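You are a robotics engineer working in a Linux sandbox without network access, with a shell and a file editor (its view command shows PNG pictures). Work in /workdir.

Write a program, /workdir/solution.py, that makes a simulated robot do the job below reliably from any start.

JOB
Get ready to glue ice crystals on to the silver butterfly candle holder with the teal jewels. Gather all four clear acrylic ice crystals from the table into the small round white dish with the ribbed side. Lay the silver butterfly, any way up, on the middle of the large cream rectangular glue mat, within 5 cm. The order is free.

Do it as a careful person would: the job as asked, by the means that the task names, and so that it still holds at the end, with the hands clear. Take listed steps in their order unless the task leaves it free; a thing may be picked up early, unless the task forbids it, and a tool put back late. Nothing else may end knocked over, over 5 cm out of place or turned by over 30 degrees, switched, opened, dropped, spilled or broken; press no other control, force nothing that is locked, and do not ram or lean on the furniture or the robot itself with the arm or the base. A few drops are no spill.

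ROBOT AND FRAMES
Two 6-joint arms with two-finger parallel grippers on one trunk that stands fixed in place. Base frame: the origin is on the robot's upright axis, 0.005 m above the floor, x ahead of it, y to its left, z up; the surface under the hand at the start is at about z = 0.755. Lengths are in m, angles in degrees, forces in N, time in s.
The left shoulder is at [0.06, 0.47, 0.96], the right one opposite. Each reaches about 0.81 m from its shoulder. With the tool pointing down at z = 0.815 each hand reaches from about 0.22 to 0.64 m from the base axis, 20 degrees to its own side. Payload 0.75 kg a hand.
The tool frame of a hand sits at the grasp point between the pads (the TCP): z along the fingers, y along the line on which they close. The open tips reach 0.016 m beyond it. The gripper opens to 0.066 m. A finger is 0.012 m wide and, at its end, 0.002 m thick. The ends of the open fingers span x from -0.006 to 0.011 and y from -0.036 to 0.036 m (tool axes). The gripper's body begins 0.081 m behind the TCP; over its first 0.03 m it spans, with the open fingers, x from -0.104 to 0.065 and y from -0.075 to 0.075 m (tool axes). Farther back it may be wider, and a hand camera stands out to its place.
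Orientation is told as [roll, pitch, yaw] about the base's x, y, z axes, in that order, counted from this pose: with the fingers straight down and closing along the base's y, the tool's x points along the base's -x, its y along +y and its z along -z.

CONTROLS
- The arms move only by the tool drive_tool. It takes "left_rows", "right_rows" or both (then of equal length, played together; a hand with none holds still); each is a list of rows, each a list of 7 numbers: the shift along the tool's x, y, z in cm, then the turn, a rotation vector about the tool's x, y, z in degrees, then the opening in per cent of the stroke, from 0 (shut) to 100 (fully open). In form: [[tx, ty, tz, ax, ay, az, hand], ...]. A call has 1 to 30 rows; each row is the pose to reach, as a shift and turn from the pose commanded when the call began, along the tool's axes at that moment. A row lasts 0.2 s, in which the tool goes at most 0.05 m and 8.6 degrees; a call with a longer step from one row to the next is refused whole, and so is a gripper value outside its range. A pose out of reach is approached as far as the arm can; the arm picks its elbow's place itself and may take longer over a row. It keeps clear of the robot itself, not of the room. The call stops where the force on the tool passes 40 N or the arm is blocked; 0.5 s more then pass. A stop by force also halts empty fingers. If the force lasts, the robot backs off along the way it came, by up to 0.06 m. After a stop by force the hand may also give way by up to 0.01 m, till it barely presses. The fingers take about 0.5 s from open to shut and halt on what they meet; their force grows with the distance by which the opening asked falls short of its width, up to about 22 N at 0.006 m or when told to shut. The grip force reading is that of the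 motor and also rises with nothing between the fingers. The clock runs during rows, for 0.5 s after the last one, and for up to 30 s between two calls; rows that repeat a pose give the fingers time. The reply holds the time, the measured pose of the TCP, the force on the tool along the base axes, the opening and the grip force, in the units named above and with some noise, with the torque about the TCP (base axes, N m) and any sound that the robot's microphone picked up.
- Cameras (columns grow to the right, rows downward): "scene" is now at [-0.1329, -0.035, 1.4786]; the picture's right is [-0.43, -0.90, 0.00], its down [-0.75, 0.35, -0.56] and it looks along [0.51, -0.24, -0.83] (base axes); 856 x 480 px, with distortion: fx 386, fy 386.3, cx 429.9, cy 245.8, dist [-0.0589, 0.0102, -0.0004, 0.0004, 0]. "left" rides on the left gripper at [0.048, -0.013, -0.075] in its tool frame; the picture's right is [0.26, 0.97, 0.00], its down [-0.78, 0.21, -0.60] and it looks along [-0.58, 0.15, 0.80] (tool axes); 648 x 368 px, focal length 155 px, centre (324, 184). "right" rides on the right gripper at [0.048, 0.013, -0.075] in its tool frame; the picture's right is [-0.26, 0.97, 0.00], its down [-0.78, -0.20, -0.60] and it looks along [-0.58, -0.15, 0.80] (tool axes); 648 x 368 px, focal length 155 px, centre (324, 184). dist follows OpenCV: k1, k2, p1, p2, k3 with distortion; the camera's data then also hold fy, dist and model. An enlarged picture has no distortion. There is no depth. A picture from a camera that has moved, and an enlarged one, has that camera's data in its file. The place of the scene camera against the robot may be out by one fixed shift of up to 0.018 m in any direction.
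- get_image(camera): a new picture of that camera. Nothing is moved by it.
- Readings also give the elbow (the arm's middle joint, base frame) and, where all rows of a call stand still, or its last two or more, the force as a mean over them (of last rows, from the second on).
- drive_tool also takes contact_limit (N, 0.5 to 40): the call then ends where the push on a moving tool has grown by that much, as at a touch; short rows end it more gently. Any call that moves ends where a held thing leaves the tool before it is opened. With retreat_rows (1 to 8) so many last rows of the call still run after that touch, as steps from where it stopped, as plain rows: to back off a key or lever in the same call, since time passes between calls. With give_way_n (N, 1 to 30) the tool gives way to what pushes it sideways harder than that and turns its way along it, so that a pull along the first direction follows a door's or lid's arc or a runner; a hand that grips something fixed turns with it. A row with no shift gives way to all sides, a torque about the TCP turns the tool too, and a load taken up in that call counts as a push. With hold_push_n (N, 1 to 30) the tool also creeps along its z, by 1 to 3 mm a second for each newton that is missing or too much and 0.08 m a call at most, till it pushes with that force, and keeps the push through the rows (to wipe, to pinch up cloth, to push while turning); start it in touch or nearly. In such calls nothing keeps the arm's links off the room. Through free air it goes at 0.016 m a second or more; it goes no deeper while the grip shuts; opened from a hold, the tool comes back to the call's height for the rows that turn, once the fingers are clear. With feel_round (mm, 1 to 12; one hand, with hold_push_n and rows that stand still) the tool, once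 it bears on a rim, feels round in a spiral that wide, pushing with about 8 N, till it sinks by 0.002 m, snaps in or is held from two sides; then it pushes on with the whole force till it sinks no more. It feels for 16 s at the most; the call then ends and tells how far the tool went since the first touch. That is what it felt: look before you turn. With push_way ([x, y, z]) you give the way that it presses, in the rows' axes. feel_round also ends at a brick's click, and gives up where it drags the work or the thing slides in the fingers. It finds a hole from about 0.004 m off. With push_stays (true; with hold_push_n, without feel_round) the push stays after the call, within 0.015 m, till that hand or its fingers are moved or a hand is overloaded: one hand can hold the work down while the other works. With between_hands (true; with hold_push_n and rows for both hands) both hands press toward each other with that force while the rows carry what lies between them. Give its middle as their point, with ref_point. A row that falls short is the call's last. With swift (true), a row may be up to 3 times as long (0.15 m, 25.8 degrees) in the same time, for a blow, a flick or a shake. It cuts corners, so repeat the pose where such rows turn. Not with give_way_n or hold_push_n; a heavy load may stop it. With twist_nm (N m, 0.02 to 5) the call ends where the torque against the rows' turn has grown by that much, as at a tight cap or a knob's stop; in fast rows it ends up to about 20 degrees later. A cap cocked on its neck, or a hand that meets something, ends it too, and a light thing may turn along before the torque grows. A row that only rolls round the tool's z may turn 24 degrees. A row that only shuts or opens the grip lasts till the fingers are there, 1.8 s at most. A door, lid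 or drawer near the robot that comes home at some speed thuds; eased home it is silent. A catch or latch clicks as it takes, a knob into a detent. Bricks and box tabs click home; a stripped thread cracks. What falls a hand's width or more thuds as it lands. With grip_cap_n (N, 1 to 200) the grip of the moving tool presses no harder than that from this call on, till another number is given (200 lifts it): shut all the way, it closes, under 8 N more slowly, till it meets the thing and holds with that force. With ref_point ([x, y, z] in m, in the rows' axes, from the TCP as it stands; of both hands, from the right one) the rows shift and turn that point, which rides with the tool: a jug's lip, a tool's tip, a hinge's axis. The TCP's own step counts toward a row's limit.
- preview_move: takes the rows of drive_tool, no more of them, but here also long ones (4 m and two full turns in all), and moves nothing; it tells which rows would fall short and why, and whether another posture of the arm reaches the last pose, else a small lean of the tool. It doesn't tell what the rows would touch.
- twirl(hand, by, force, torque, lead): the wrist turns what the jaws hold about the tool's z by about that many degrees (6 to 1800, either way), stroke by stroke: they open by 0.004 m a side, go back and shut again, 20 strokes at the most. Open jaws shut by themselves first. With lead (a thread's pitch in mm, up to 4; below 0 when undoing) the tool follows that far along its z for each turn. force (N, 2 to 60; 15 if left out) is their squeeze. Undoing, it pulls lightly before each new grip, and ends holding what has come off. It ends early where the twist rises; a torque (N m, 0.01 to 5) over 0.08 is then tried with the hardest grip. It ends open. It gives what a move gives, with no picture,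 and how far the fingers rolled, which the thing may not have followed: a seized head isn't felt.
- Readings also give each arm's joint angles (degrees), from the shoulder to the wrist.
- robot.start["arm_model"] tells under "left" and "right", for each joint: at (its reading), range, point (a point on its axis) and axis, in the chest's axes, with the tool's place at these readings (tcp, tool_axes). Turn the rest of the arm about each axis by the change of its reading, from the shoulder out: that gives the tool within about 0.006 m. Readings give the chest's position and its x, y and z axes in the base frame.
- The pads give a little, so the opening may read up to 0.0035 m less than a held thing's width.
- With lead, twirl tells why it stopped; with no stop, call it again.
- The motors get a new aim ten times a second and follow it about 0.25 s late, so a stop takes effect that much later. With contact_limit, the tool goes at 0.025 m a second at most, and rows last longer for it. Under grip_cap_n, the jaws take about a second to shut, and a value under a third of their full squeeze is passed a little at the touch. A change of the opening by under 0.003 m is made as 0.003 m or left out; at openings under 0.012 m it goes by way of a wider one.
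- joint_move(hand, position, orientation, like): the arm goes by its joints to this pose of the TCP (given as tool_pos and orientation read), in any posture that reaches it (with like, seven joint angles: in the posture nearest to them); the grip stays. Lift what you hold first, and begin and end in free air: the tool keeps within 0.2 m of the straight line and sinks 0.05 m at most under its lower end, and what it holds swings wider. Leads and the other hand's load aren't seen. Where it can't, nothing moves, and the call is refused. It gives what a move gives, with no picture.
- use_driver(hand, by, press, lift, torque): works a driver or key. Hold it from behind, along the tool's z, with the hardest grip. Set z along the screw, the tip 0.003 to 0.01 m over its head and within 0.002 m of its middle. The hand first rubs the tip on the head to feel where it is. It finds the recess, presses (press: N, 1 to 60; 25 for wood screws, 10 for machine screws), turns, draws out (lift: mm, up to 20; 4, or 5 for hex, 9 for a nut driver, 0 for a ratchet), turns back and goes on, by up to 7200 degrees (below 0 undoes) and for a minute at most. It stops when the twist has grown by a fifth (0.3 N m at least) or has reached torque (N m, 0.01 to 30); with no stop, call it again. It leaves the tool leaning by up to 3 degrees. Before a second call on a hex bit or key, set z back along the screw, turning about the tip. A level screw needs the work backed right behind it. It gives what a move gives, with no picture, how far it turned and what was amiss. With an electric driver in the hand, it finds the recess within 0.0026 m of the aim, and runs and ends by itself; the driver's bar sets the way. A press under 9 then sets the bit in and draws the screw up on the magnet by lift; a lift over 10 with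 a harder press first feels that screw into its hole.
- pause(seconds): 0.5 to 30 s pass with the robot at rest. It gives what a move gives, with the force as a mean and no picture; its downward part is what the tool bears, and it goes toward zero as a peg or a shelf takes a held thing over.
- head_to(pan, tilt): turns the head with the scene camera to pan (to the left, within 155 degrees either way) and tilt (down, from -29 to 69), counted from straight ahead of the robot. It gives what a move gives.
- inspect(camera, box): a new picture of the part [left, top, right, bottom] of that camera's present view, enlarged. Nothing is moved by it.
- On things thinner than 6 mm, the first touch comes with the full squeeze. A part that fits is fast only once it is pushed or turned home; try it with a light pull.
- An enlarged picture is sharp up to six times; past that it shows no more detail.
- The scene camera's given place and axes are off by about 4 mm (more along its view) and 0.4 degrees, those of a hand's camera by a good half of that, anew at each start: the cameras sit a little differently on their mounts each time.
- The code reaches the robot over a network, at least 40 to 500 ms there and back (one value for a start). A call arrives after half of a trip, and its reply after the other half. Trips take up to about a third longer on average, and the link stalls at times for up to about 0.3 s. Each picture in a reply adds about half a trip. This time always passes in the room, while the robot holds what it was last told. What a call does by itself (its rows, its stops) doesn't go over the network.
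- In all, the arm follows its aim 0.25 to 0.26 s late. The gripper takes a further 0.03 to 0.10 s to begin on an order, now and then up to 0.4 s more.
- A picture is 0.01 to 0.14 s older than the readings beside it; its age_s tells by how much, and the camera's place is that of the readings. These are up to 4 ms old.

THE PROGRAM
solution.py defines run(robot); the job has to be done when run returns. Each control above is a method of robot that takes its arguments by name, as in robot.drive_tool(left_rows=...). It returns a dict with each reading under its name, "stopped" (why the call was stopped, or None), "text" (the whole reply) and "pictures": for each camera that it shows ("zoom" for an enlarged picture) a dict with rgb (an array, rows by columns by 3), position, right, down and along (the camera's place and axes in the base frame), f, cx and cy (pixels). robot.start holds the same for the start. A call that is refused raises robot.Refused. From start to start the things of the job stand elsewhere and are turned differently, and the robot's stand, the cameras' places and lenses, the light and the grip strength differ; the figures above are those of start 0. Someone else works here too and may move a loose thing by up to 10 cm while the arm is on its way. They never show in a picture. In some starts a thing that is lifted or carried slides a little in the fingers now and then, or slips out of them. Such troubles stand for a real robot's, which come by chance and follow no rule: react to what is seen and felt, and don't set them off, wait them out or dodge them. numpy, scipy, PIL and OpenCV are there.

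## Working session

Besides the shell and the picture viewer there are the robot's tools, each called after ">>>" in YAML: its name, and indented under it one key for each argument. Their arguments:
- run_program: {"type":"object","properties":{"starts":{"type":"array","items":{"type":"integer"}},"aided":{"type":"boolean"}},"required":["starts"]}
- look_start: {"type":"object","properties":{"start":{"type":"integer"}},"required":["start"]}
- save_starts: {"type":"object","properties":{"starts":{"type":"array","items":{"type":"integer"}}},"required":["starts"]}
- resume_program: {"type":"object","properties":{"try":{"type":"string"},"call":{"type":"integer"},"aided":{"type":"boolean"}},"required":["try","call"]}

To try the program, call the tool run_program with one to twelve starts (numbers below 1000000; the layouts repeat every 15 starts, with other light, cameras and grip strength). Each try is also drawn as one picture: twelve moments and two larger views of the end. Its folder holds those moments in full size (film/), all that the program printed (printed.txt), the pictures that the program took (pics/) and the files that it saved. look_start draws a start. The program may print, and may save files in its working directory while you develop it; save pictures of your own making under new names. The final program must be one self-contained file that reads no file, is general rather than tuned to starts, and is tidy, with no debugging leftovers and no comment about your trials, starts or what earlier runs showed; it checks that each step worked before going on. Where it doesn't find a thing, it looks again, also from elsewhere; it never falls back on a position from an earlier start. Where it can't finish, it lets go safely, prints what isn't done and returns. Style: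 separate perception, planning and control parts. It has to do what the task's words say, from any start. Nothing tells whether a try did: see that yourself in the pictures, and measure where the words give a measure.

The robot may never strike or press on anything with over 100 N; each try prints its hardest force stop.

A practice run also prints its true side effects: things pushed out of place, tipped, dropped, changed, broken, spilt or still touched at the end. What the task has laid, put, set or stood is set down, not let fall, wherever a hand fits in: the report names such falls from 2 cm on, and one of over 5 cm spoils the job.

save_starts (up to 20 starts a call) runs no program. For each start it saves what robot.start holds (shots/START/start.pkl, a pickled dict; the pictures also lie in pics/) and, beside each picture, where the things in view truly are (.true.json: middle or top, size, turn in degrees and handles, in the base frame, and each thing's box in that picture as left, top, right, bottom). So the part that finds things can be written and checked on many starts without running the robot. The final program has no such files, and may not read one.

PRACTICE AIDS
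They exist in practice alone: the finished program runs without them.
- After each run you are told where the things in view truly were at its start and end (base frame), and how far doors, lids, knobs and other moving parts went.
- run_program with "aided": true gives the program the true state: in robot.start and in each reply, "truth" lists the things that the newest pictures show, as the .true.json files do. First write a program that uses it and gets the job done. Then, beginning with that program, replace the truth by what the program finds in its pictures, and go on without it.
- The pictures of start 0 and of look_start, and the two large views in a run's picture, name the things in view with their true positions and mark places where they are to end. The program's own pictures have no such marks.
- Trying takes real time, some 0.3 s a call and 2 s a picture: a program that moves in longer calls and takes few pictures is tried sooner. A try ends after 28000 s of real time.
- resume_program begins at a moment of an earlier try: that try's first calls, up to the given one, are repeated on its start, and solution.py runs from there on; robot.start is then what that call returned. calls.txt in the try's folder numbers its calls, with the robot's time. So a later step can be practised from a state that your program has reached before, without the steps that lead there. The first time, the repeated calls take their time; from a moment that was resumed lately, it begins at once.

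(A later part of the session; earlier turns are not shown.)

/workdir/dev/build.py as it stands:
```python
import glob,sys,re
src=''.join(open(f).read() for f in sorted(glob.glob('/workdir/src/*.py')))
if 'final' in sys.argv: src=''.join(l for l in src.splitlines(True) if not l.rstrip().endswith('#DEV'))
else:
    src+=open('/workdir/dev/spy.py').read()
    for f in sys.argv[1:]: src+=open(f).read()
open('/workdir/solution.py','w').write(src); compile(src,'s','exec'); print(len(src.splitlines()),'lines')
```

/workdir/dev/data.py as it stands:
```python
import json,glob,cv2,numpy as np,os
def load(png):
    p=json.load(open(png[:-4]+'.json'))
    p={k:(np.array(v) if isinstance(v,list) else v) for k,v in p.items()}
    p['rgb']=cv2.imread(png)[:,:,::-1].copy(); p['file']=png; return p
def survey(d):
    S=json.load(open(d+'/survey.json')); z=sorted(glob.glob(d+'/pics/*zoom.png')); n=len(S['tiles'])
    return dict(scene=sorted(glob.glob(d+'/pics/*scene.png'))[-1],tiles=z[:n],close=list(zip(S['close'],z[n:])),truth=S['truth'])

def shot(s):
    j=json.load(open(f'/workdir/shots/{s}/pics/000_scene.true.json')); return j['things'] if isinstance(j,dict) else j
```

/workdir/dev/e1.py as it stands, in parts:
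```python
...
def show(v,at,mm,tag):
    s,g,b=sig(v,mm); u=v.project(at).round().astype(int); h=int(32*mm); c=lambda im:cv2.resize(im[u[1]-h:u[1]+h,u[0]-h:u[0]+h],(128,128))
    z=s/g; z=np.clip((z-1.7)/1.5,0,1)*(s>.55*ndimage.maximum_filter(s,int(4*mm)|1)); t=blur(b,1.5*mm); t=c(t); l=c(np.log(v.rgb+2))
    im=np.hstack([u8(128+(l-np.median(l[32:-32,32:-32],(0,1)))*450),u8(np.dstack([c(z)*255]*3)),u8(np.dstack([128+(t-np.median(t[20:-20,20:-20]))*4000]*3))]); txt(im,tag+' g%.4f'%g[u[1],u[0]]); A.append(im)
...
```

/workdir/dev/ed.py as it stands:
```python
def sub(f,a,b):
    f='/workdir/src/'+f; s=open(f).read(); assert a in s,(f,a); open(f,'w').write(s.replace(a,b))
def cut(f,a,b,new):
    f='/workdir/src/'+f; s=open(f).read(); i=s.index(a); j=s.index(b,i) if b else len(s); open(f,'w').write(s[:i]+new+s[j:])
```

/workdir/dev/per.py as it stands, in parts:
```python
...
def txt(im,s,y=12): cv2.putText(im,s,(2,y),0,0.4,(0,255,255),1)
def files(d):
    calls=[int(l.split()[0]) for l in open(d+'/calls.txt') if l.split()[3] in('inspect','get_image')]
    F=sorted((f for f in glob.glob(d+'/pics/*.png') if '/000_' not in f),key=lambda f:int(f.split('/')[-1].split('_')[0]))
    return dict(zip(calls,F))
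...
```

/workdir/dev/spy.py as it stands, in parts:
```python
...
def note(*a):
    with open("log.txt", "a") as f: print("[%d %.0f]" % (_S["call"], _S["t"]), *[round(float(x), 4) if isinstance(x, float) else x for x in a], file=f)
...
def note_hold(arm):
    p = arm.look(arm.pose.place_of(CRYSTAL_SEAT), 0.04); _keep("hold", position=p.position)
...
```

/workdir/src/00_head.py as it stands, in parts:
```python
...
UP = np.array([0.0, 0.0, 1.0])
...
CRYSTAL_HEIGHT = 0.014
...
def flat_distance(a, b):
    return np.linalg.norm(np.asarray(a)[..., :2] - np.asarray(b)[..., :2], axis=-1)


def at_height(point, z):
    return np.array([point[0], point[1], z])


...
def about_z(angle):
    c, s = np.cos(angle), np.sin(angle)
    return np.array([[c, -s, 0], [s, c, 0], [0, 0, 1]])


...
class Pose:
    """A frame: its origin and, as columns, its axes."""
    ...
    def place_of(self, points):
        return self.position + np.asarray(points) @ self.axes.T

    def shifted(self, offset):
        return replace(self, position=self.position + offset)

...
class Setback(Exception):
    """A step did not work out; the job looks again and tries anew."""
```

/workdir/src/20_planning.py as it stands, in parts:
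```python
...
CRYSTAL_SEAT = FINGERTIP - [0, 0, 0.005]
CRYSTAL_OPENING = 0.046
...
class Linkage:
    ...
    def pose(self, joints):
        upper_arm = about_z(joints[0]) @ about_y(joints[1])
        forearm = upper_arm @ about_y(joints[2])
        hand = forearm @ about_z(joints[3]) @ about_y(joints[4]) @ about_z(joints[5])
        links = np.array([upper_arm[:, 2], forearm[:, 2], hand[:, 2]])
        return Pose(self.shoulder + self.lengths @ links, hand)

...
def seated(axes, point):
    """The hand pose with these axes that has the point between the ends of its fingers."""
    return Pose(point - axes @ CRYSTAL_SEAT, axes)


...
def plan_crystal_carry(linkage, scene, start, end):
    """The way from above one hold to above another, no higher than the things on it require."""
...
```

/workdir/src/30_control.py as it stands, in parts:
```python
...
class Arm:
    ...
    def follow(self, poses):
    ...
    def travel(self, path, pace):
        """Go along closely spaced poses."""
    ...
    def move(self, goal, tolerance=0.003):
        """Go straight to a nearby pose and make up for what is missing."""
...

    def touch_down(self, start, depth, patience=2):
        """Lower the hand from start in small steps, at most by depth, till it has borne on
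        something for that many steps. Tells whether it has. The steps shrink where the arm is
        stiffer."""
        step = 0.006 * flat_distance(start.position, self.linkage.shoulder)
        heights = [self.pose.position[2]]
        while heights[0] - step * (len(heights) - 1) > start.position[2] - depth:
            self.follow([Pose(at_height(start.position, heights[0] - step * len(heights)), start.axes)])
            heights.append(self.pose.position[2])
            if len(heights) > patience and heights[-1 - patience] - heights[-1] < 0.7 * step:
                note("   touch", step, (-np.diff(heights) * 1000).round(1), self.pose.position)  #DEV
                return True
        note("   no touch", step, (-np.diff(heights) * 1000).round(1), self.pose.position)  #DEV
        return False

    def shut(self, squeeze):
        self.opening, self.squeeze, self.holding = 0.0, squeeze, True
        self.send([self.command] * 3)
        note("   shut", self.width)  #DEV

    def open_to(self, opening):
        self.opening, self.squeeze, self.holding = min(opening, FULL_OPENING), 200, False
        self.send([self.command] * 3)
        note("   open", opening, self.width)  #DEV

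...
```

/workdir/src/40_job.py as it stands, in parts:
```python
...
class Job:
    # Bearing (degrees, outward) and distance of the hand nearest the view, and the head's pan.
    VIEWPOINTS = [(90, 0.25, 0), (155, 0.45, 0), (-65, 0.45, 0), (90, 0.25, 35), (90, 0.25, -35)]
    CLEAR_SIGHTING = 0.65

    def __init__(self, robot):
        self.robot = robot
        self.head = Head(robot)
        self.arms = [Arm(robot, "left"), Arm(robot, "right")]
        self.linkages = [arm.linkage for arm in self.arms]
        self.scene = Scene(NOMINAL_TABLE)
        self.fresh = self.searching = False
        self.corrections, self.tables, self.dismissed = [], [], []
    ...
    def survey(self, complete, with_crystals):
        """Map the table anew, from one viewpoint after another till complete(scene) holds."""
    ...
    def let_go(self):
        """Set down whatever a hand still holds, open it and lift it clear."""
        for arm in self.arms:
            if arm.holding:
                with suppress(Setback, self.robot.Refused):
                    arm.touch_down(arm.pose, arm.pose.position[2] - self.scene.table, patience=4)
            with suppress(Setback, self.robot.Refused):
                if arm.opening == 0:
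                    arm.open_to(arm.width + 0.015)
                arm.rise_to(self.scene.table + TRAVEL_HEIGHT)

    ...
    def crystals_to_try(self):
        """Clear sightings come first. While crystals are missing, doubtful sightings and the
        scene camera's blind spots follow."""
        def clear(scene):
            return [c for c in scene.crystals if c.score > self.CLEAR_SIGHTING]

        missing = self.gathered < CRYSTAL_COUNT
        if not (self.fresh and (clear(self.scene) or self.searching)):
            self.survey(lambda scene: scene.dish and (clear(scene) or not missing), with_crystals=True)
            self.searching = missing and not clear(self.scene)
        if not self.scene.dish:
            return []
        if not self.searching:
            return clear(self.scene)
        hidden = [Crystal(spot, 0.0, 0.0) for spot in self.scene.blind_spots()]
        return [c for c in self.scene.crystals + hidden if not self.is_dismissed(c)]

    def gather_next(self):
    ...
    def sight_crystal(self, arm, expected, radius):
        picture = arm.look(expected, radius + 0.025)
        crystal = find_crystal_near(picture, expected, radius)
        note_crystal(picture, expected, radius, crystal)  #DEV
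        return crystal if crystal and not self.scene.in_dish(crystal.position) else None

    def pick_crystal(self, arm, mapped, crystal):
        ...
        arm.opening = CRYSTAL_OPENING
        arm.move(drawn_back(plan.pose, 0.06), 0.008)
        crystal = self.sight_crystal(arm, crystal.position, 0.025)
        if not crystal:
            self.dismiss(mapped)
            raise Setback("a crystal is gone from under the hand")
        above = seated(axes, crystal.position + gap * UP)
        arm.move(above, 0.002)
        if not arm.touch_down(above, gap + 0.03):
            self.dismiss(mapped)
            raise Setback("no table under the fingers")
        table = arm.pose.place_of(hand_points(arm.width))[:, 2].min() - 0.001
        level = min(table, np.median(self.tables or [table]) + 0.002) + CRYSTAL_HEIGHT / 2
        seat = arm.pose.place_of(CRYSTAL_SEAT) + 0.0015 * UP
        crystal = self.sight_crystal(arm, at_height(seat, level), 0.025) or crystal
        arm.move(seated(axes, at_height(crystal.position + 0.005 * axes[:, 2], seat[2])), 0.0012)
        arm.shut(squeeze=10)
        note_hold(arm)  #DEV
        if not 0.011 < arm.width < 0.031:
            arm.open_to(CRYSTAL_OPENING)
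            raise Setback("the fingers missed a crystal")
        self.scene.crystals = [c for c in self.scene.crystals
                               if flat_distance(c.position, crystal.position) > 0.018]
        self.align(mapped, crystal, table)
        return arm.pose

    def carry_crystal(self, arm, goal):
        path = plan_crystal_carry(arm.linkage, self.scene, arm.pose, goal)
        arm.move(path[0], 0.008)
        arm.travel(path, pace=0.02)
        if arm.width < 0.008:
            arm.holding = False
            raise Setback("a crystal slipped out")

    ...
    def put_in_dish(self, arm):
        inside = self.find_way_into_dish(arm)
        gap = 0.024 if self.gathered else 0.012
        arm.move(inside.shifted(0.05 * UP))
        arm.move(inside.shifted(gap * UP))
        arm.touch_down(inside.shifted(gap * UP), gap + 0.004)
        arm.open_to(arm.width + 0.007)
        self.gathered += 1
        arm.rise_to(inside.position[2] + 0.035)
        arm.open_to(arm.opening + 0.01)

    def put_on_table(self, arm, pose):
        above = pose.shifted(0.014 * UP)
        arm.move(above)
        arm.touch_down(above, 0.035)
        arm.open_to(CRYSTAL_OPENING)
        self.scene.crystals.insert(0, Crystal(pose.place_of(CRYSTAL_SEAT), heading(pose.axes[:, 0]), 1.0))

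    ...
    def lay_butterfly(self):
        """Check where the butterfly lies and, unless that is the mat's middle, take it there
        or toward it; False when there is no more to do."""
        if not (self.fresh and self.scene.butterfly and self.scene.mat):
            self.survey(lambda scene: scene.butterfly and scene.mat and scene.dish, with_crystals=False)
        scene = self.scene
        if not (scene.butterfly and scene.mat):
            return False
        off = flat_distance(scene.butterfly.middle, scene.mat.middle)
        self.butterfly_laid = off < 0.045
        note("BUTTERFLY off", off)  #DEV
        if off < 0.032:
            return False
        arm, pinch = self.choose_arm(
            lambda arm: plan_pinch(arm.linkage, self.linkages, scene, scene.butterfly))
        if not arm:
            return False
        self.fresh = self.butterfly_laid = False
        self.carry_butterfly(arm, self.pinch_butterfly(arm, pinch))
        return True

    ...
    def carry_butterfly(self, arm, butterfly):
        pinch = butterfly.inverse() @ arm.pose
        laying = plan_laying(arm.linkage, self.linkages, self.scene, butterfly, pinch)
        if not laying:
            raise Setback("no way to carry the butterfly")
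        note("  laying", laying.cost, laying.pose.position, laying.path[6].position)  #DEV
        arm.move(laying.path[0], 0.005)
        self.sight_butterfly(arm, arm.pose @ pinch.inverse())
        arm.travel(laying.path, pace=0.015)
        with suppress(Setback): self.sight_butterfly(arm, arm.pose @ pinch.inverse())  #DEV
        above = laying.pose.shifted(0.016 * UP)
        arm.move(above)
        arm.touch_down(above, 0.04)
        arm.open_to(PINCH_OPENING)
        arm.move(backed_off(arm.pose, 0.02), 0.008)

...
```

```bash
cd /workdir && grep -n -B16 -A4 "shut 0.036" runs/014_start52/log.txt | cut -c1-230; echo; grep -E "  dish|touch|shut|open " runs/014_start102/log.txt | cut -c1-200; grep butterfly runs/014_start93/log.txt | cut -c1-200
```

```text
65-[132 218]    move left [0.434  0.1134 0.809 ] q [-43.  50.  69.  -3.  55.  22.] errs [[-0.6, -0.7, -2.1]] rot [ 0.2  0.3 -0. ]
66-[142 230]    no touch 0.0031 [0.8 2.2 6.  1.3 1.9 1.1 3.3 0.3 2.1 5. ] [0.4362 0.1126 0.7871]
67-[143 232]    open 0.0248 0.0246
68-[145 235]    open 0.0348 0.035
69-[145 235] CRYSTAL left [0.2897 0.1382 0.7672] 0.805791 0.1397
70-[148 241]    move left [0.2884 0.1355 0.8632] q [-56.  30.  93.  -0.  57.  60.] errs [[-0.8, 1.2, -1.4]] rot [-0.1  0.   0.1]
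71-[149 241]   mount False
72-[149 241]   crystal [0.2897 0.1382 0.7672] [-2.6 10.4  0. ] 0.94  out 0.592 leak 0.000498 busy 0.518 ring 0.011 tint 0.0169 foreign 0
73-[150 244]    move left [0.2864 0.1457 0.8382] q [-55.  31.  97.  -0.  52.  50.] errs [[-1.1, 1.2, -1.3]] rot [-0.2 -0.  -0.3]
74-[151 244]   mount False
75-[151 244]   crystal [0.2871 0.1486 0.7672] [ 2.3 -0.3  0. ] 0.75  out 0.4 leak 2.45e-05 busy 0.475 ring 0.00304 tint 0.0188 foreign 0
76-[153 248]    move left [0.2886 0.1455 0.7962] q [-55.  37.  98.  -0.  46.  50.] errs [[-1.0, 1.4, -2.2], [-0.6, -0.3, -0.4]] rot [-0.2 -0.1 -0.1]
77-[163 260]    touch 0.0024 [1.7 2.6 2.4 3.1 1.9 3.5 2.2 2.2 0.5 0.2] [0.289  0.1457 0.7763]
78-[164 260]   mount False
79-[164 260]   crystal [0.2898 0.1486 0.7662] [ 3.8 -0.3  0. ] 0.97  out 0.69 leak 8.23e-05 busy 0.457 ring 0.0877 tint 0.0248 foreign 0
80-[169 267]    move left [0.2928 0.1454 0.7778] q [-54.  39.  97.  -0.  43.  50.] errs [[1.7, 0.2, 1.2], [1.6, 0.3, 1.1], [1.5, 0.1, 0.9], [1.5, -0.4, 0.5], [1.5, -0.9, 0.4]] rot [-0.6  0.   0.3]
81:[170 273]    shut 0.0361
82-[172 275]    open 0.046 0.0469
83-[172 275] SETBACK the fingers missed a crystal
84-[194 288] SCENE [1141 2494] dish (array([0.431 , 0.115 , 0.8081]), 0.98, '') mat (array([ 0.4441, -0.1635,  0.7602]), 0.92, '') bf (array([0.6568, 0.165 , 0.781 ]), 0.95, '')
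85-[194 288]   c [0.2894 0.139  0.7672] 0.79  out 0.559 leak 0.0101 busy 0.503 ring 0.0811 tint 0.0117 foreign 2.47e-17

[41 72]    touch 0.0029 [ 4.1  2.   2.1  2.8  4.2  3.   1.8  4.6  2.8  1.8 -0. ] [ 0.4345 -0.1727  0.7716]
[46 78]    shut 0.0201
[50 82]   dish [ 0.4298 -0.2763  0.8006] [ 1.4  0.8 -1.2] 1.24 
[58 91]    touch 0.0026 [2.  2.5 1.7 3.3 0.9 0.2] [ 0.4465 -0.2727  0.7815]
[59 93]    open 0.0271 0.027
[61 95]    open 0.0371 0.0372
[76 114]    touch 0.0036 [3.5 4.4 1.9 3.7 2.7 5.1 0.5 0.2] [0.4105 0.0301 0.7676]
[80 119]    shut 0.018
[84 126]   dish [ 0.4275 -0.2786  0.7969] [11.8  0.4  3. ] 1.11 
[90 133]    touch 0.0025 [1.1 3.  1.  0.3] [ 0.437  -0.2783  0.7991]
[91 134]    open 0.025 0.0252
[93 137]    open 0.035 0.0351
[105 151]    touch 0.0037 [ 4.5  2.4  3.9  0.5 -0. ] [ 0.4805 -0.0222  0.7761]
[112 159]    shut 0.0174
[116 165]   dish [ 0.4396 -0.2751  0.8006] [ 0.9 -5.  -0.7] 1.24 
[128 177]    touch 0.0026 [0.5 2.6 2.7 0.4 1.7 3.1 1.3 2.  1.4 0.3] [ 0.4564 -0.2766  0.7894]
[129 178]    open 0.0244 0.0243
[131 181]    open 0.0344 0.0345
[148 200]    touch 0.0028 [ 0.8  2.5  2.4  2.4  4.6  2.9  2.8  2.1 -0.   0.1] [ 0.3034 -0.0678  0.7707]
[152 206]    shut 0.0171
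[156 212]   dish [ 0.442  -0.2805  0.8002] [ 2.7 -3.2 -1.4] 1.24 
[168 224]    touch 0.0025 [1.3 1.9 0.1 2.8 1.4 0.8 1.2 1.9 0.3 0.8] [ 0.4441 -0.2803  0.7921]
[169 226]    open 0.0247 0.0243
[171 228]    open 0.0347 0.0345
[210 292]    shut 0.0018
[233 319]    touch 0.0016 [0.7 2.7 0.9 1.6 1.2 1.7 1.2 1.8 1.2 1.1 1.7 1.4 1.  1.1 0.8 0.2] [ 0.3303 -0.4875  0.8338]
[234 320]    open 0.026 0.0258
[345 537]   butterfly [0.5781 0.0924 0.7734] 13.04 d [-8.8  1.1  0.4] [-3.3 -2.3 -0.2]  tip [ 90.2  38.8 -10. ] z [-0.61 -0.78 -0.12] w 0.066
[347 540]   butterfly [0.5776 0.0907 0.7731] 24.58 d [-1.4 -1.3 -0.2] [ 1.  -0.2  0.7]  tip [47.9 36.9  3.2] z [-0.62 -0.78 -0.09] w 0.0259
[350 542]   butterfly [0.5775 0.0905 0.7732] 19.71 d [-0.1 -0.1 -0. ] [0.1 0.2 0.2]  tip [35.5 20.3  3.3] z [-0.61 -0.78 -0.1 ] w 0.0259
[355 547]   butterfly [0.5811 0.089  0.7735] 21.70 d [0.1 0.6 0.8] [-0.5 -0.6 -0. ]  tip [31.  15.3  0.7] z [-0.56 -0.83 -0.  ] w 0.0019
[357 549]   butterfly [0.5831 0.0912 0.7986] 21.66 d [0.5 1.7 1.1] [ 1.8 -2.6 -0.1]  tip [30.8 15.3  0.9] z [-0.56 -0.83  0.05] w 0.0019
[359 555]   butterfly [ 0.4091 -0.1945  0.8009] 21.73 d [1.8 1.  1. ] [ 2.1 -3.4 -0.6]  tip [30.8 15.8  0.6] z [-0.55 -0.83  0.06] w 0.0019
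```

```bash
cd /workdir && cat dev/mont.py; cat > dev/show.py <<'E'
from per import *
# show.py RUN call call ...
d='/workdir/runs/'+sys.argv[1]; F=files(d); ims=[]
for c in sys.argv[2:]:
    if ':' in c: r,c=c.split(':'); F=files('/workdir/runs/'+r)
    im=cv2.imread(F[int(c)]); im=cv2.resize(im,(648,368)); txt(im,c); ims.append(im)
while len(ims)%2: ims.append(ims[0]*0)
cv2.imwrite('/workdir/tmp/m.png',np.vstack([np.hstack(ims[i:i+2]) for i in range(0,len(ims),2)]))
E
python3 dev/show.py 014_start52 164 171 014_start102:50 84 116 156; sed -n 168,173p runs/014_start52/calls.txt | cut -c1-250
```

```text
import sys,cv2,numpy as np
def mont(ims,cols,w=None):
    if w: ims=[cv2.resize(i,(w,int(i.shape[0]*w/i.shape[1])),interpolation=cv2.INTER_AREA) for i in ims]
    H=max(i.shape[0] for i in ims);W=max(i.shape[1] for i in ims)
    out=np.zeros((H*((len(ims)+cols-1)//cols),W*cols,3),np.uint8)
    for k,i in enumerate(ims):
        if i.ndim==2: i=np.dstack([i]*3)
        out[k//cols*H:k//cols*H+i.shape[0],k%cols*W:k%cols*W+i.shape[1]]=i
    return out
if __name__=='__main__':
    cv2.imwrite('tmp/a.png',mont([cv2.imread(f) for f in sys.argv[3:]],int(sys.argv[1]),int(sys.argv[2])))
168 265.6 s drive_tool
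169 266.9 s drive_tool
170 273.1 s drive_tool
171 273.3 s inspect
172 275.2 s drive_tool
173 277.2 s drive_tool
```

View /workdir/tmp/m.png

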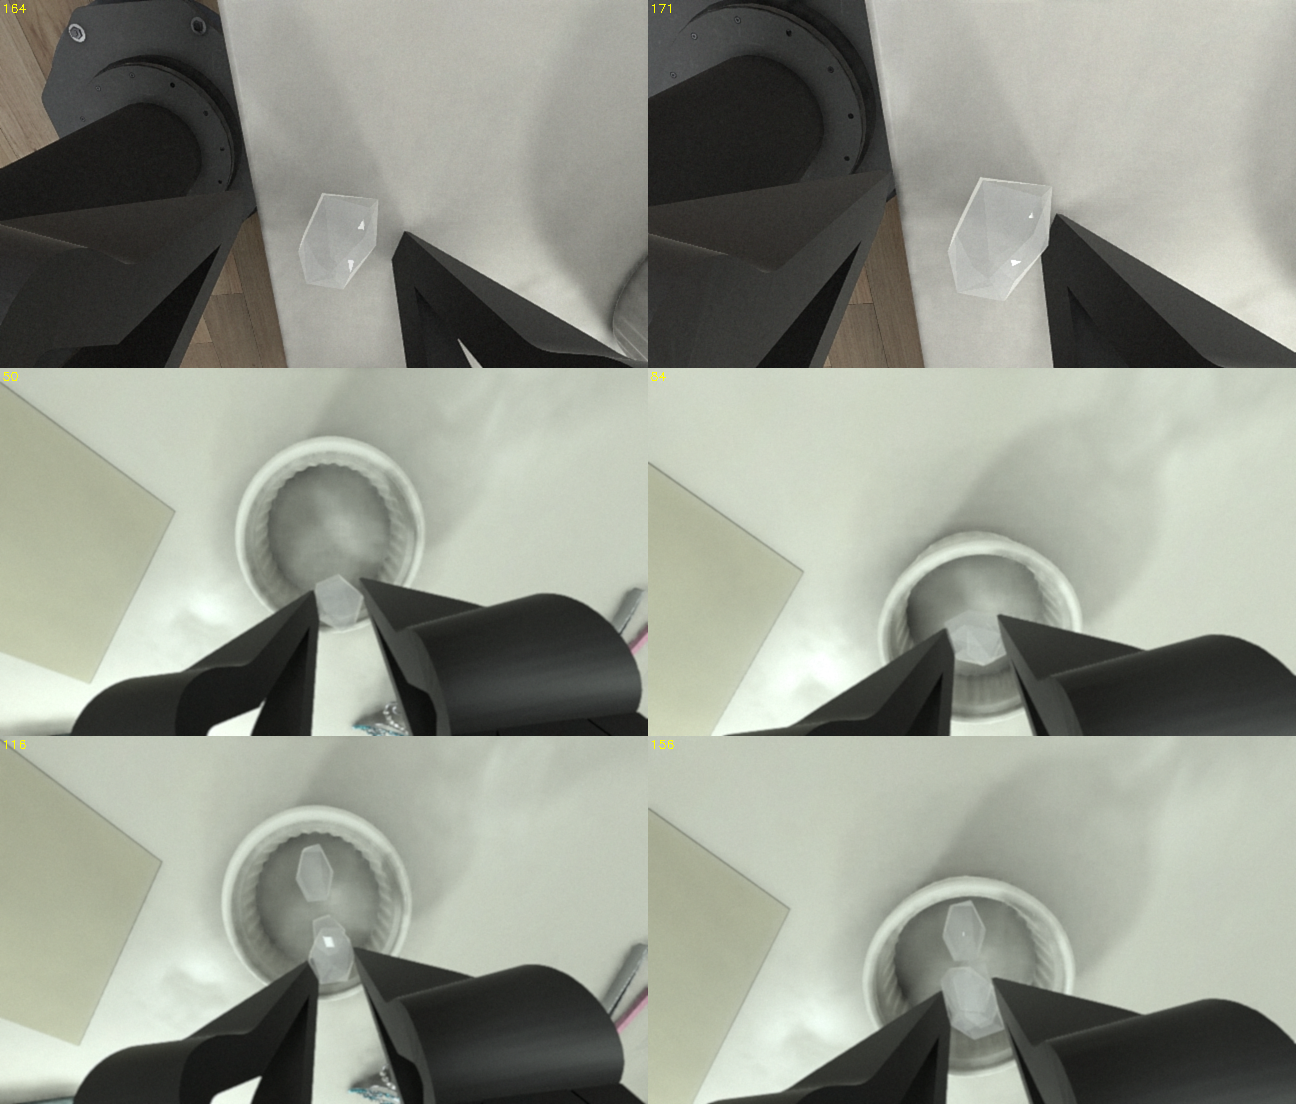

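```bash
cd /workdir && grep -h -B4 -A1 "STOPPED" runs/012_*/log.txt | cut -c1-220; grep -l STOPPED runs/01*/log.txt; grep -B14 -A3 "shut 0.000" runs/013_start11/log.txt | head -20 | cut -c1-220
```

```text
[1 4] STOPPED drive_tool stopped in row 14 (left hand): the arm was blocked; the commanded pose is now the measured one [0.5, -0.2, 0.1] [-2.2, 1.1, -3.4]
[1 4] SETBACK the left arm stopped: stopped in row 14 (left hand): the arm was blocked; the commanded pose is now the measured one
--
[208 319]    move right [ 0.6362 -0.1109  0.849 ] q [ 37.  64.  44. -32.  38.  81.] errs [[0.1, -0.0, -1.2], [-0.3, -0.1, 0.0]] rot [ 0.1 -0.1 -0.5]
[209 320]    grip 0 0.0019
[210 320]   butterfly [ 0.649  -0.1501  0.7891] 20.45 d [ 0.6 -0.  -0.4] [0.3 0.4 0.2] [3. 1. 3.] tip [30.4 15.   0.1] z [-0.82 -0.57 -0.  ] w 0.0019
[210 320]   laying 2.6759 [ 0.4338 -0.442   0.8491] [ 0.561  -0.3062  0.8791]
[211 323] STOPPED drive_tool stopped in row 4 (right hand): the held thing left the tool; the commanded pose is now the measured one [0.0, -0.6, -0.3] [-17.0, -15.1, -2.9]
[211 323] SETBACK the right arm stopped: stopped in row 4 (right hand): the held thing left the tool; the commanded pose is now the measured one
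--
[209 264]   butterfly [0.6298 0.7262 0.7787] 21.60 d [0.8 1.5 2.3] [ 1.1 -0.9  0.2] [-2.  4. -4.] tip [27.7 15.5  1.1] z [-0.88 -0.47  0.02] w 0.0021
[209 264]   laying 1.302 [0.6074 0.3889 0.8384] [0.632  0.5652 0.8684]
[210 266]    move left [0.5987 0.7484 0.8684] q [ 21.  51.  62.  28.  43. -13.] errs [[0.2, 0.6, 0.8]] rot [-0.1 -0.3  0.1]
[211 266]   butterfly [0.6295 0.7277 0.8067] 21.36 d [-0.5  1.2  0.5] [ 1.2 -2.   0.2] [-1.  4. -4.] tip [27.8 15.5  1.2] z [-0.88 -0.46  0.06] w 0.0018
[212 269] STOPPED drive_tool stopped in row 9 (left hand): the held thing left the tool; the commanded pose is now the measured one [-7.8, -1.3, -0.5] [0.0, 2.0, 1.1]
[212 269] SETBACK the left arm stopped: stopped in row 9 (left hand): the held thing left the tool; the commanded pose is now the measured one
runs/012_start11/log.txt
runs/012_start18/log.txt
runs/012_start2/log.txt
[196 288]    touch 0.0031 [2.9 1.6 3.7 1.6 2.3 0.8 4.7 0.7 1. ] [ 0.5745 -0.509   0.7952]
[197 290]    open 0.0243 0.0242
[199 292]    open 0.0343 0.0343
[215 301] SCENE [1662 1606] dish (array([ 0.5761, -0.5079,  0.8081]), 1.09, '') mat (array([ 0.4249, -0.7903,  0.7611]), 0.48, '') bf (array([ 0.7474, -0.7212,  0.7801]), 0.96, '')
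[215 301]   c [ 0.2978 -0.7029  0.7681] 0.52  out 0.283 leak 0.0574 busy 0.336 ring 0.067 tint 0.0215 foreign 1.48e-16
[215 301] BUTTERFLY off 0.3299
[218 341]    move right [ 0.7264 -0.6742  0.9001] q [-14.  57.  58. -60.  13.  93.] errs [[0.7, 0.8, 4.3]] rot [ 0.  -0.3 -0.2]
[219 341]   mount False
[219 341]   butterfly [ 0.7446 -0.7194  0.7848] 31.17 d [-4.2  7.7  0.7] [6.5 4.2 2.3]  tip [93.9 30.   7.8] z [-0.69 -0.67 -0.27] w 0.066
[220 343]    move right [ 0.7309 -0.6706  0.8547] q [-14.  62.  58. -88.  11. 114.] errs [[-0.4, 0.1, 0.6]] rot [ 0.1  0.1 -0.1]
[221 343]   butterfly [ 0.746  -0.7144  0.7837] 25.95 d [ 1.6  4.8 -1.3] [-0.3  0.3 -0.1]  tip [54.4 30.8 17.8] z [-0.68 -0.67 -0.3 ] w 0.026
[222 345]    move right [ 0.7499 -0.674   0.8427] q [-13.  67.  50. -71.  12.  96.] errs [[-0.2, -0.4, 0.5]] rot [ 0.1 -0.  -0.3]
[223 345]   butterfly [ 0.7463 -0.7148  0.7855] 22.05 d [ 0.4 -0.3  1.8] [-0.   0.1  0.2]  tip [36.  20.6  8.4] z [-0.68 -0.67 -0.3 ] w 0.026
[228 350]    move right [ 0.755  -0.6764  0.8414] q [-14.  69.  47. -67.  12.  92.] errs [[0.4, -0.7, 1.9], [1.1, 1.8, 1.7], [-1.9, -1.0, -2.8], [0.1, -1.1, 1.4], [-0.5, 0.8, -0.9]] rot [-0.   0.1 -0.1]
[229 351]    shut 0.0007
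[230 351]   butterfly [ 0.7609 -0.7306  0.7912] 22.92 d [ 4.3 -3.2 -0.3] [ 0.2 -0.1  3.9]  tip [33.3 18.4 -0.3] z [-0.61 -0.79  0.  ] w 0.0007
[230 351]   laying 4.4392 [ 0.4754 -0.7763  0.8461] [ 0.6158 -0.7476  0.8761]
[231 353]    move right [ 0.7559 -0.6784  0.8761] q [-14.  65.  47. -54.  14.  79.] errs [[1.2, 2.2, 1.9]] rot [-0.3 -0.4  0.1]
```

```bash
cd /workdir && for d in runs/01[34]_*; do echo -n "${d#runs/} "; grep -o "mat (array([^)]*), [0-9.]*\|mat None" $d/log.txt | awk '{printf "%s ", $NF}'; echo; done
cd dev && python3 - <<'E'
from ed import *
sub('40_job.py','''        arm.move(seated(axes, at_height(crystal.position + 0.005 * axes[:, 2], seat[2])), 0.0012)
        arm.shut(squeeze=10)
        note_hold(arm)  #DEV
        if not 0.011 < arm.width < 0.031:
            arm.open_to(CRYSTAL_OPENING)
            raise Setback("the fingers missed a crystal")
        self.scene.crystals''','''XXXX
        self.scene.crystals''')
cut('40_job.py','''        seat = arm.pose.place_of(CRYSTAL_SEAT) + 0.0015 * UP''','''        self.scene.crystals''','''        crystal = self.close_on_crystal(arm, replace(crystal, position=at_height(crystal.position, level)))
''')
sub('40_job.py','''    def carry_crystal(self, arm, goal):''','''    def close_on_crystal(self, arm, crystal):
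        """With the fingertips on the table, centre them on the crystal and shut them. The second
        try is a little higher, in case a finger has caught on an edge."""
        axes, lowest = arm.pose.axes, arm.pose.place_of(CRYSTAL_SEAT)[2]
        for lift in (0.0015, 0.003):
            crystal = self.sight_crystal(arm, crystal.position, 0.025) or crystal
            arm.move(seated(axes, at_height(crystal.position + 0.005 * axes[:, 2], lowest + lift)), 0.0012)
            arm.shut(squeeze=10)
            note_hold(arm)  #DEV
            width = arm.width
            if 0.011 < width < 0.031:
                return crystal
            arm.open_to(CRYSTAL_OPENING)
            if width < 0.031:
                break
        raise Setback("the fingers missed a crystal")

    def carry_crystal(self, arm, goal):''')
sub('40_job.py','''    def close_on_crystal(self, arm, crystal):''','''    def close_on_crystal(self, arm, axes, crystal):''')
sub('40_job.py','''        axes, lowest = arm.pose.axes, arm.pose.place_of(CRYSTAL_SEAT)[2]''','''        lowest = arm.pose.place_of(CRYSTAL_SEAT)[2]''')
sub('40_job.py','''        crystal = self.close_on_crystal(arm, replace(crystal, position=at_height(crystal.position, level)))
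''','''        crystal.position[2] = level
        crystal = self.close_on_crystal(arm, axes, crystal)
''')
sub('40_job.py','''        level = min(table, np.median(self.tables or [table]) + 0.002) + CRYSTAL_HEIGHT / 2
        crystal.position[2] = level
''','''        crystal.position[2] = min(table, np.median(self.tables or [table]) + 0.002) + CRYSTAL_HEIGHT / 2
''')
E
cd ..; grep -B22 -A12 "shut 0.0$\|shut 0.000[0-4]\|shut -" runs/013_start11/log.txt | head -60 | cut -c1-200
```

```text
013_start0 0.95 0.95 0.88 
013_start11 0.48 0.48 0.48 0.46 0.8 
013_start16 0.86 0.86 0.86 0.86 0.86 0.86 0.86 0.86 0.86 0.86 0.79 0.79 0.78 0.79 0.79 0.79 0.79 
013_start2 0.77 0.76 0.77 0.77 0.65 
013_start3 0.89 0.89 0.85 
013_start30 0.99 0.98 
013_start45 0.83 0.83 0.83 0.79 
013_start68 0.9 0.91 0.87 0.84 
014_start101 None None None 0.82 None 0.63 
014_start102 0.86 0.86 0.77 
014_start103 0.88 0.87 0.8 
014_start104 0.82 0.82 0.72 
014_start105 0.91 0.9 
014_start106 0.91 0.91 0.88 
014_start16 0.86 0.86 0.86 0.86 0.86 0.86 0.86 0.86 0.86 0.86 0.86 0.86 0.81 0.81 
014_start39 0.89 0.88 0.83 
014_start52 0.91 0.92 0.91 0.87 
014_start93 0.99 0.99 0.99 0.99 0.99 0.99 0.99 0.92 
[104 156]    move right [ 0.7371 -0.496   0.7839] q [ -4.  70.  44.  13.  32. -21.] errs [[-1.0, 0.3, 1.2], [-0.5, -0.6, 1.0], [0.5, 0.7, 0.7]] rot [ 0.1 -0.1  0.2]
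[105 160]    shut 0.0182
[106 160]  align [-0.018   0.0245  0.0066] 0.7616 [-0.0112  0.024   0.0066]
[107 161]    move right [ 0.7279 -0.4981  0.8056] q [ -4.  66.  48.  13.  32. -21.] errs [[1.4, -0.5, 0.3]] rot [-0.1 -0.2  0.3]
[109 164]   dish [ 0.5735 -0.5065  0.8086] [ 1.  -4.1 -0.7] 1.21 
[113 168]    move right [ 0.5879 -0.5115  0.8381] q [-5. 50. 64.  0. 60. -0.] errs [[2.0, -1.6, 4.9], [-2.0, 2.5, -2.9], [-3.3, 0.2, -2.2], [0.9, -0.3, 0.2]] rot [-0.1  0.   0.2]
[114 170]    move right [ 0.5879 -0.5115  0.8121] q [-5. 52. 65.  0. 57. -0.] errs [[2.2, -0.5, -0.2]] rot [-0.1  0.1  0.2]
[118 174]    touch 0.0032 [1.9 2.1 1.5 0.4] [ 0.5892 -0.5115  0.8064]
[119 175]    open 0.0252 0.0253
[121 177]    open 0.0352 0.0353
[121 177] CRYSTAL right [ 0.4592 -0.5369  0.7686] 0.98564696 0.0924
[124 182]    move right [ 0.4612 -0.5391  0.8646] q [-10.  30.  92.  -0.  58.  40.] errs [[-0.5, 0.3, 0.0]] rot [ 0. -0.  0.]
[125 182]   mount False
[125 182]   crystal [ 0.4592 -0.5369  0.7686] [ 1.4 -4.4  0. ] 0.71  out 0.377 leak 0.0184 busy 0.433 ring 0.00438 tint 0.0202 foreign 2.66e-17
[126 185]    move right [ 0.4629 -0.5432  0.8396] q [-10.  33.  93.  -0.  54.  30.] errs [[-1.1, -0.0, -1.1]] rot [0. 0. 0.]
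[127 185]   mount False
[127 185]   crystal [ 0.4606 -0.5413  0.7686] [-0.3  0.8  0. ] 0.84  out 0.499 leak 0 busy 0.447 ring 0.00111 tint 0.0188 foreign 8.67e-19
[130 189]    move right [ 0.4626 -0.5424  0.7976] q [-10.  38.  95.  -0.  47.  30.] errs [[-2.7, 0.8, -0.2], [1.2, -0.5, 1.5], [-0.5, -0.3, 0.2]] rot [0.1 0.2 0.1]
[134 193]    touch 0.0025 [2.4 2.7 1.1 0.5] [ 0.4648 -0.5425  0.7907]
[135 193]   mount [ 3.051  -1.0023 -2.0433]
[135 193]   crystal [ 0.4626 -0.5406  0.7706] [-3.7  3.4  0. ] 1.01  out 0.656 leak 4.44e-05 busy 0.496 ring 0.00936 tint 0.0192 foreign 2.77e-16
[137 195]    move right [ 0.4612 -0.5391  0.7922] q [-10.  39.  95.  -0.  46.  30.] errs [[-1.8, -0.1, -0.8], [0.1, -0.1, -0.3]] rot [-0.1 -0.1  0.1]
[138 199]    shut 0.0
[140 201]    open 0.046 0.0457
[140 201] SETBACK the fingers missed a crystal
[156 209] SCENE [1662 1606] dish (array([ 0.5763, -0.5071,  0.8083]), 1.09, '') mat (array([ 0.4242, -0.7896,  0.7616]), 0.48, '') bf (array([ 0.7467, -0.7206,  0.7807]), 0.96, '')
[156 209]   c [ 0.4589 -0.5374  0.7686] 1.03  out 0.62 leak 0.035 busy 0.76 ring 0.0198 tint 0.0188 foreign -9.12e-20
[156 209]   c [ 0.2976 -0.7003  0.7686] 0.48  out 0.236 leak 0.086 busy 0.407 ring 0.0724 tint 0.0214 foreign 9.87e-17
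[156 209] CRYSTAL right [ 0.4589 -0.5374  0.7686] 1.0300833 0.0961
[159 248]    move right [ 0.4612 -0.5393  0.8646] q [-10.  30.  92.  -0.  58.  30.] errs [[-0.6, -0.8, -1.5]] rot [0.  0.  0.1]
[160 248]   mount False
[160 248]   crystal [ 0.4589 -0.5374  0.7686] [ 2.4 -3.9  0. ] 0.69  out 0.358 leak 0.000168 busy 0.427 ring 0.00425 tint 0.0176 foreign 2.13e-16
[161 250]    move right [ 0.4628 -0.5439  0.8396] q [-10.  33.  93.  -0.  54.  50.] errs [[-0.4, -0.2, 0.5]] rot [-0.  -0.1  0.3]
[162 250]   mount False
[162 250]   crystal [ 0.4613 -0.5413  0.7686] [-1.3  1.3  0. ] 0.88  out 0.511 leak 0.00235 busy 0.525 ring 0.00217 tint 0.0194 foreign 1.72e-16
```

```bash
cd /workdir/dev && python3 - <<'E'
from ed import *
cut('30_control.py','    def touch_down(self','''                note("   touch"''','''    def touch_down(self, start, gap, slack):
        """Lower the hand in small steps till it bears on something, which is expected a gap
        below start and sought to slack beyond that. Tells whether it does. The steps shrink where
        the arm is stiffer; an early halt has to last longer, as it may be a sticking joint."""
        step = 0.006 * flat_distance(start.position, self.linkage.shoulder)
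        expected, heights = start.position[2] - gap, [self.pose.position[2]]
        while heights[0] - step * (len(heights) - 1) > expected - slack:
            self.follow([Pose(at_height(start.position, heights[0] - step * len(heights)), start.axes)])
            heights.append(self.pose.position[2])
            patience = 2 if heights[-1] < expected + 0.006 else 3
            if len(heights) > patience and heights[-1 - patience] - heights[-1] < 0.35 * patience * step:
''')
sub('40_job.py','arm.touch_down(arm.pose, arm.pose.position[2] - self.scene.table, patience=4)','arm.touch_down(arm.pose, arm.pose.position[2] - self.scene.table, 0)')
sub('40_job.py','arm.touch_down(above, gap + 0.03)','arm.touch_down(above, gap, 0.03)')
sub('40_job.py','arm.touch_down(inside.shifted(gap * UP), gap + 0.004)','arm.touch_down(inside.shifted(gap * UP), gap, 0.004)')
sub('40_job.py','arm.touch_down(above, 0.035)','arm.touch_down(above, 0.014, 0.02)')
sub('40_job.py','arm.touch_down(above, 0.04)','arm.touch_down(above, 0.016, 0.024)')
sub('40_job.py','''        if not (self.fresh and self.scene.butterfly and self.scene.mat):
            self.survey(lambda scene: scene.butterfly and scene.mat and scene.dish, with_crystals=False)
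''','''        def complete(scene):
            return scene.butterfly and scene.dish and scene.mat and scene.mat.score > self.CLEAR_MAT

        if not (self.fresh and complete(self.scene)):
            self.survey(complete, with_crystals=False)
''')
sub('40_job.py','''    CLEAR_SIGHTING = 0.65
''','''    CLEAR_SIGHTING, CLEAR_MAT = 0.65, 0.55
''')
E
cat > disturb.py <<'E'

_survey=Job.survey; _carry=Job.carry_crystal; _D=dict(n=0,bf=0,drop=0)
def _rng(job):
    if 'rng' not in _D: _D['rng']=np.random.default_rng(int(abs(sum(job.robot.start['left_joint angles']))*10))
    return _D['rng']
def _off(job,name):
    r=_rng(job); o=r.uniform(.03,.1)*about_z(r.uniform(0,6.3))[:,0]; note('DISTURB',name,o); return o
def _survey2(self,complete,with_crystals):
    _survey(self,complete,with_crystals); s=self.scene; _D['n']+=1
    if _D['n']==1 and s.crystals: s.crystals[0].position=s.crystals[0].position+_off(self,'crystal')
    if _D['n']==2 and s.dish: s.dish=replace(s.dish,rim=s.dish.rim+_off(self,'dish'))
    if self.gathered>=4 and not _D['bf'] and s.butterfly: _D['bf']=1; s.butterfly=s.butterfly.shifted(_off(self,'bf'))
    elif _D['bf']==1 and s.mat: _D['bf']=2; s.mat=replace(s.mat,middle=s.mat.middle+_off(self,'mat'))
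def _carry2(self,arm,goal):
    if self.gathered==2 and not _D['drop']:
        _D['drop']=1; path=plan_crystal_carry(arm.linkage,self.scene,arm.pose,goal); k=int(_rng(self).integers(12,25)); note('DISTURB drop',k)
        arm.move(path[0],.008); arm.travel(path[:k],.02); arm.open_to(.03); arm.shut(10); arm.holding=False; arm.in_step=False
        raise Setback('simulated slip')
    _carry(self,arm,goal)
Job.survey=_survey2; Job.carry_crystal=_carry2
E
cd ..; python3 dev/build.py dev/disturb.py
```

```text
1779 lines
```

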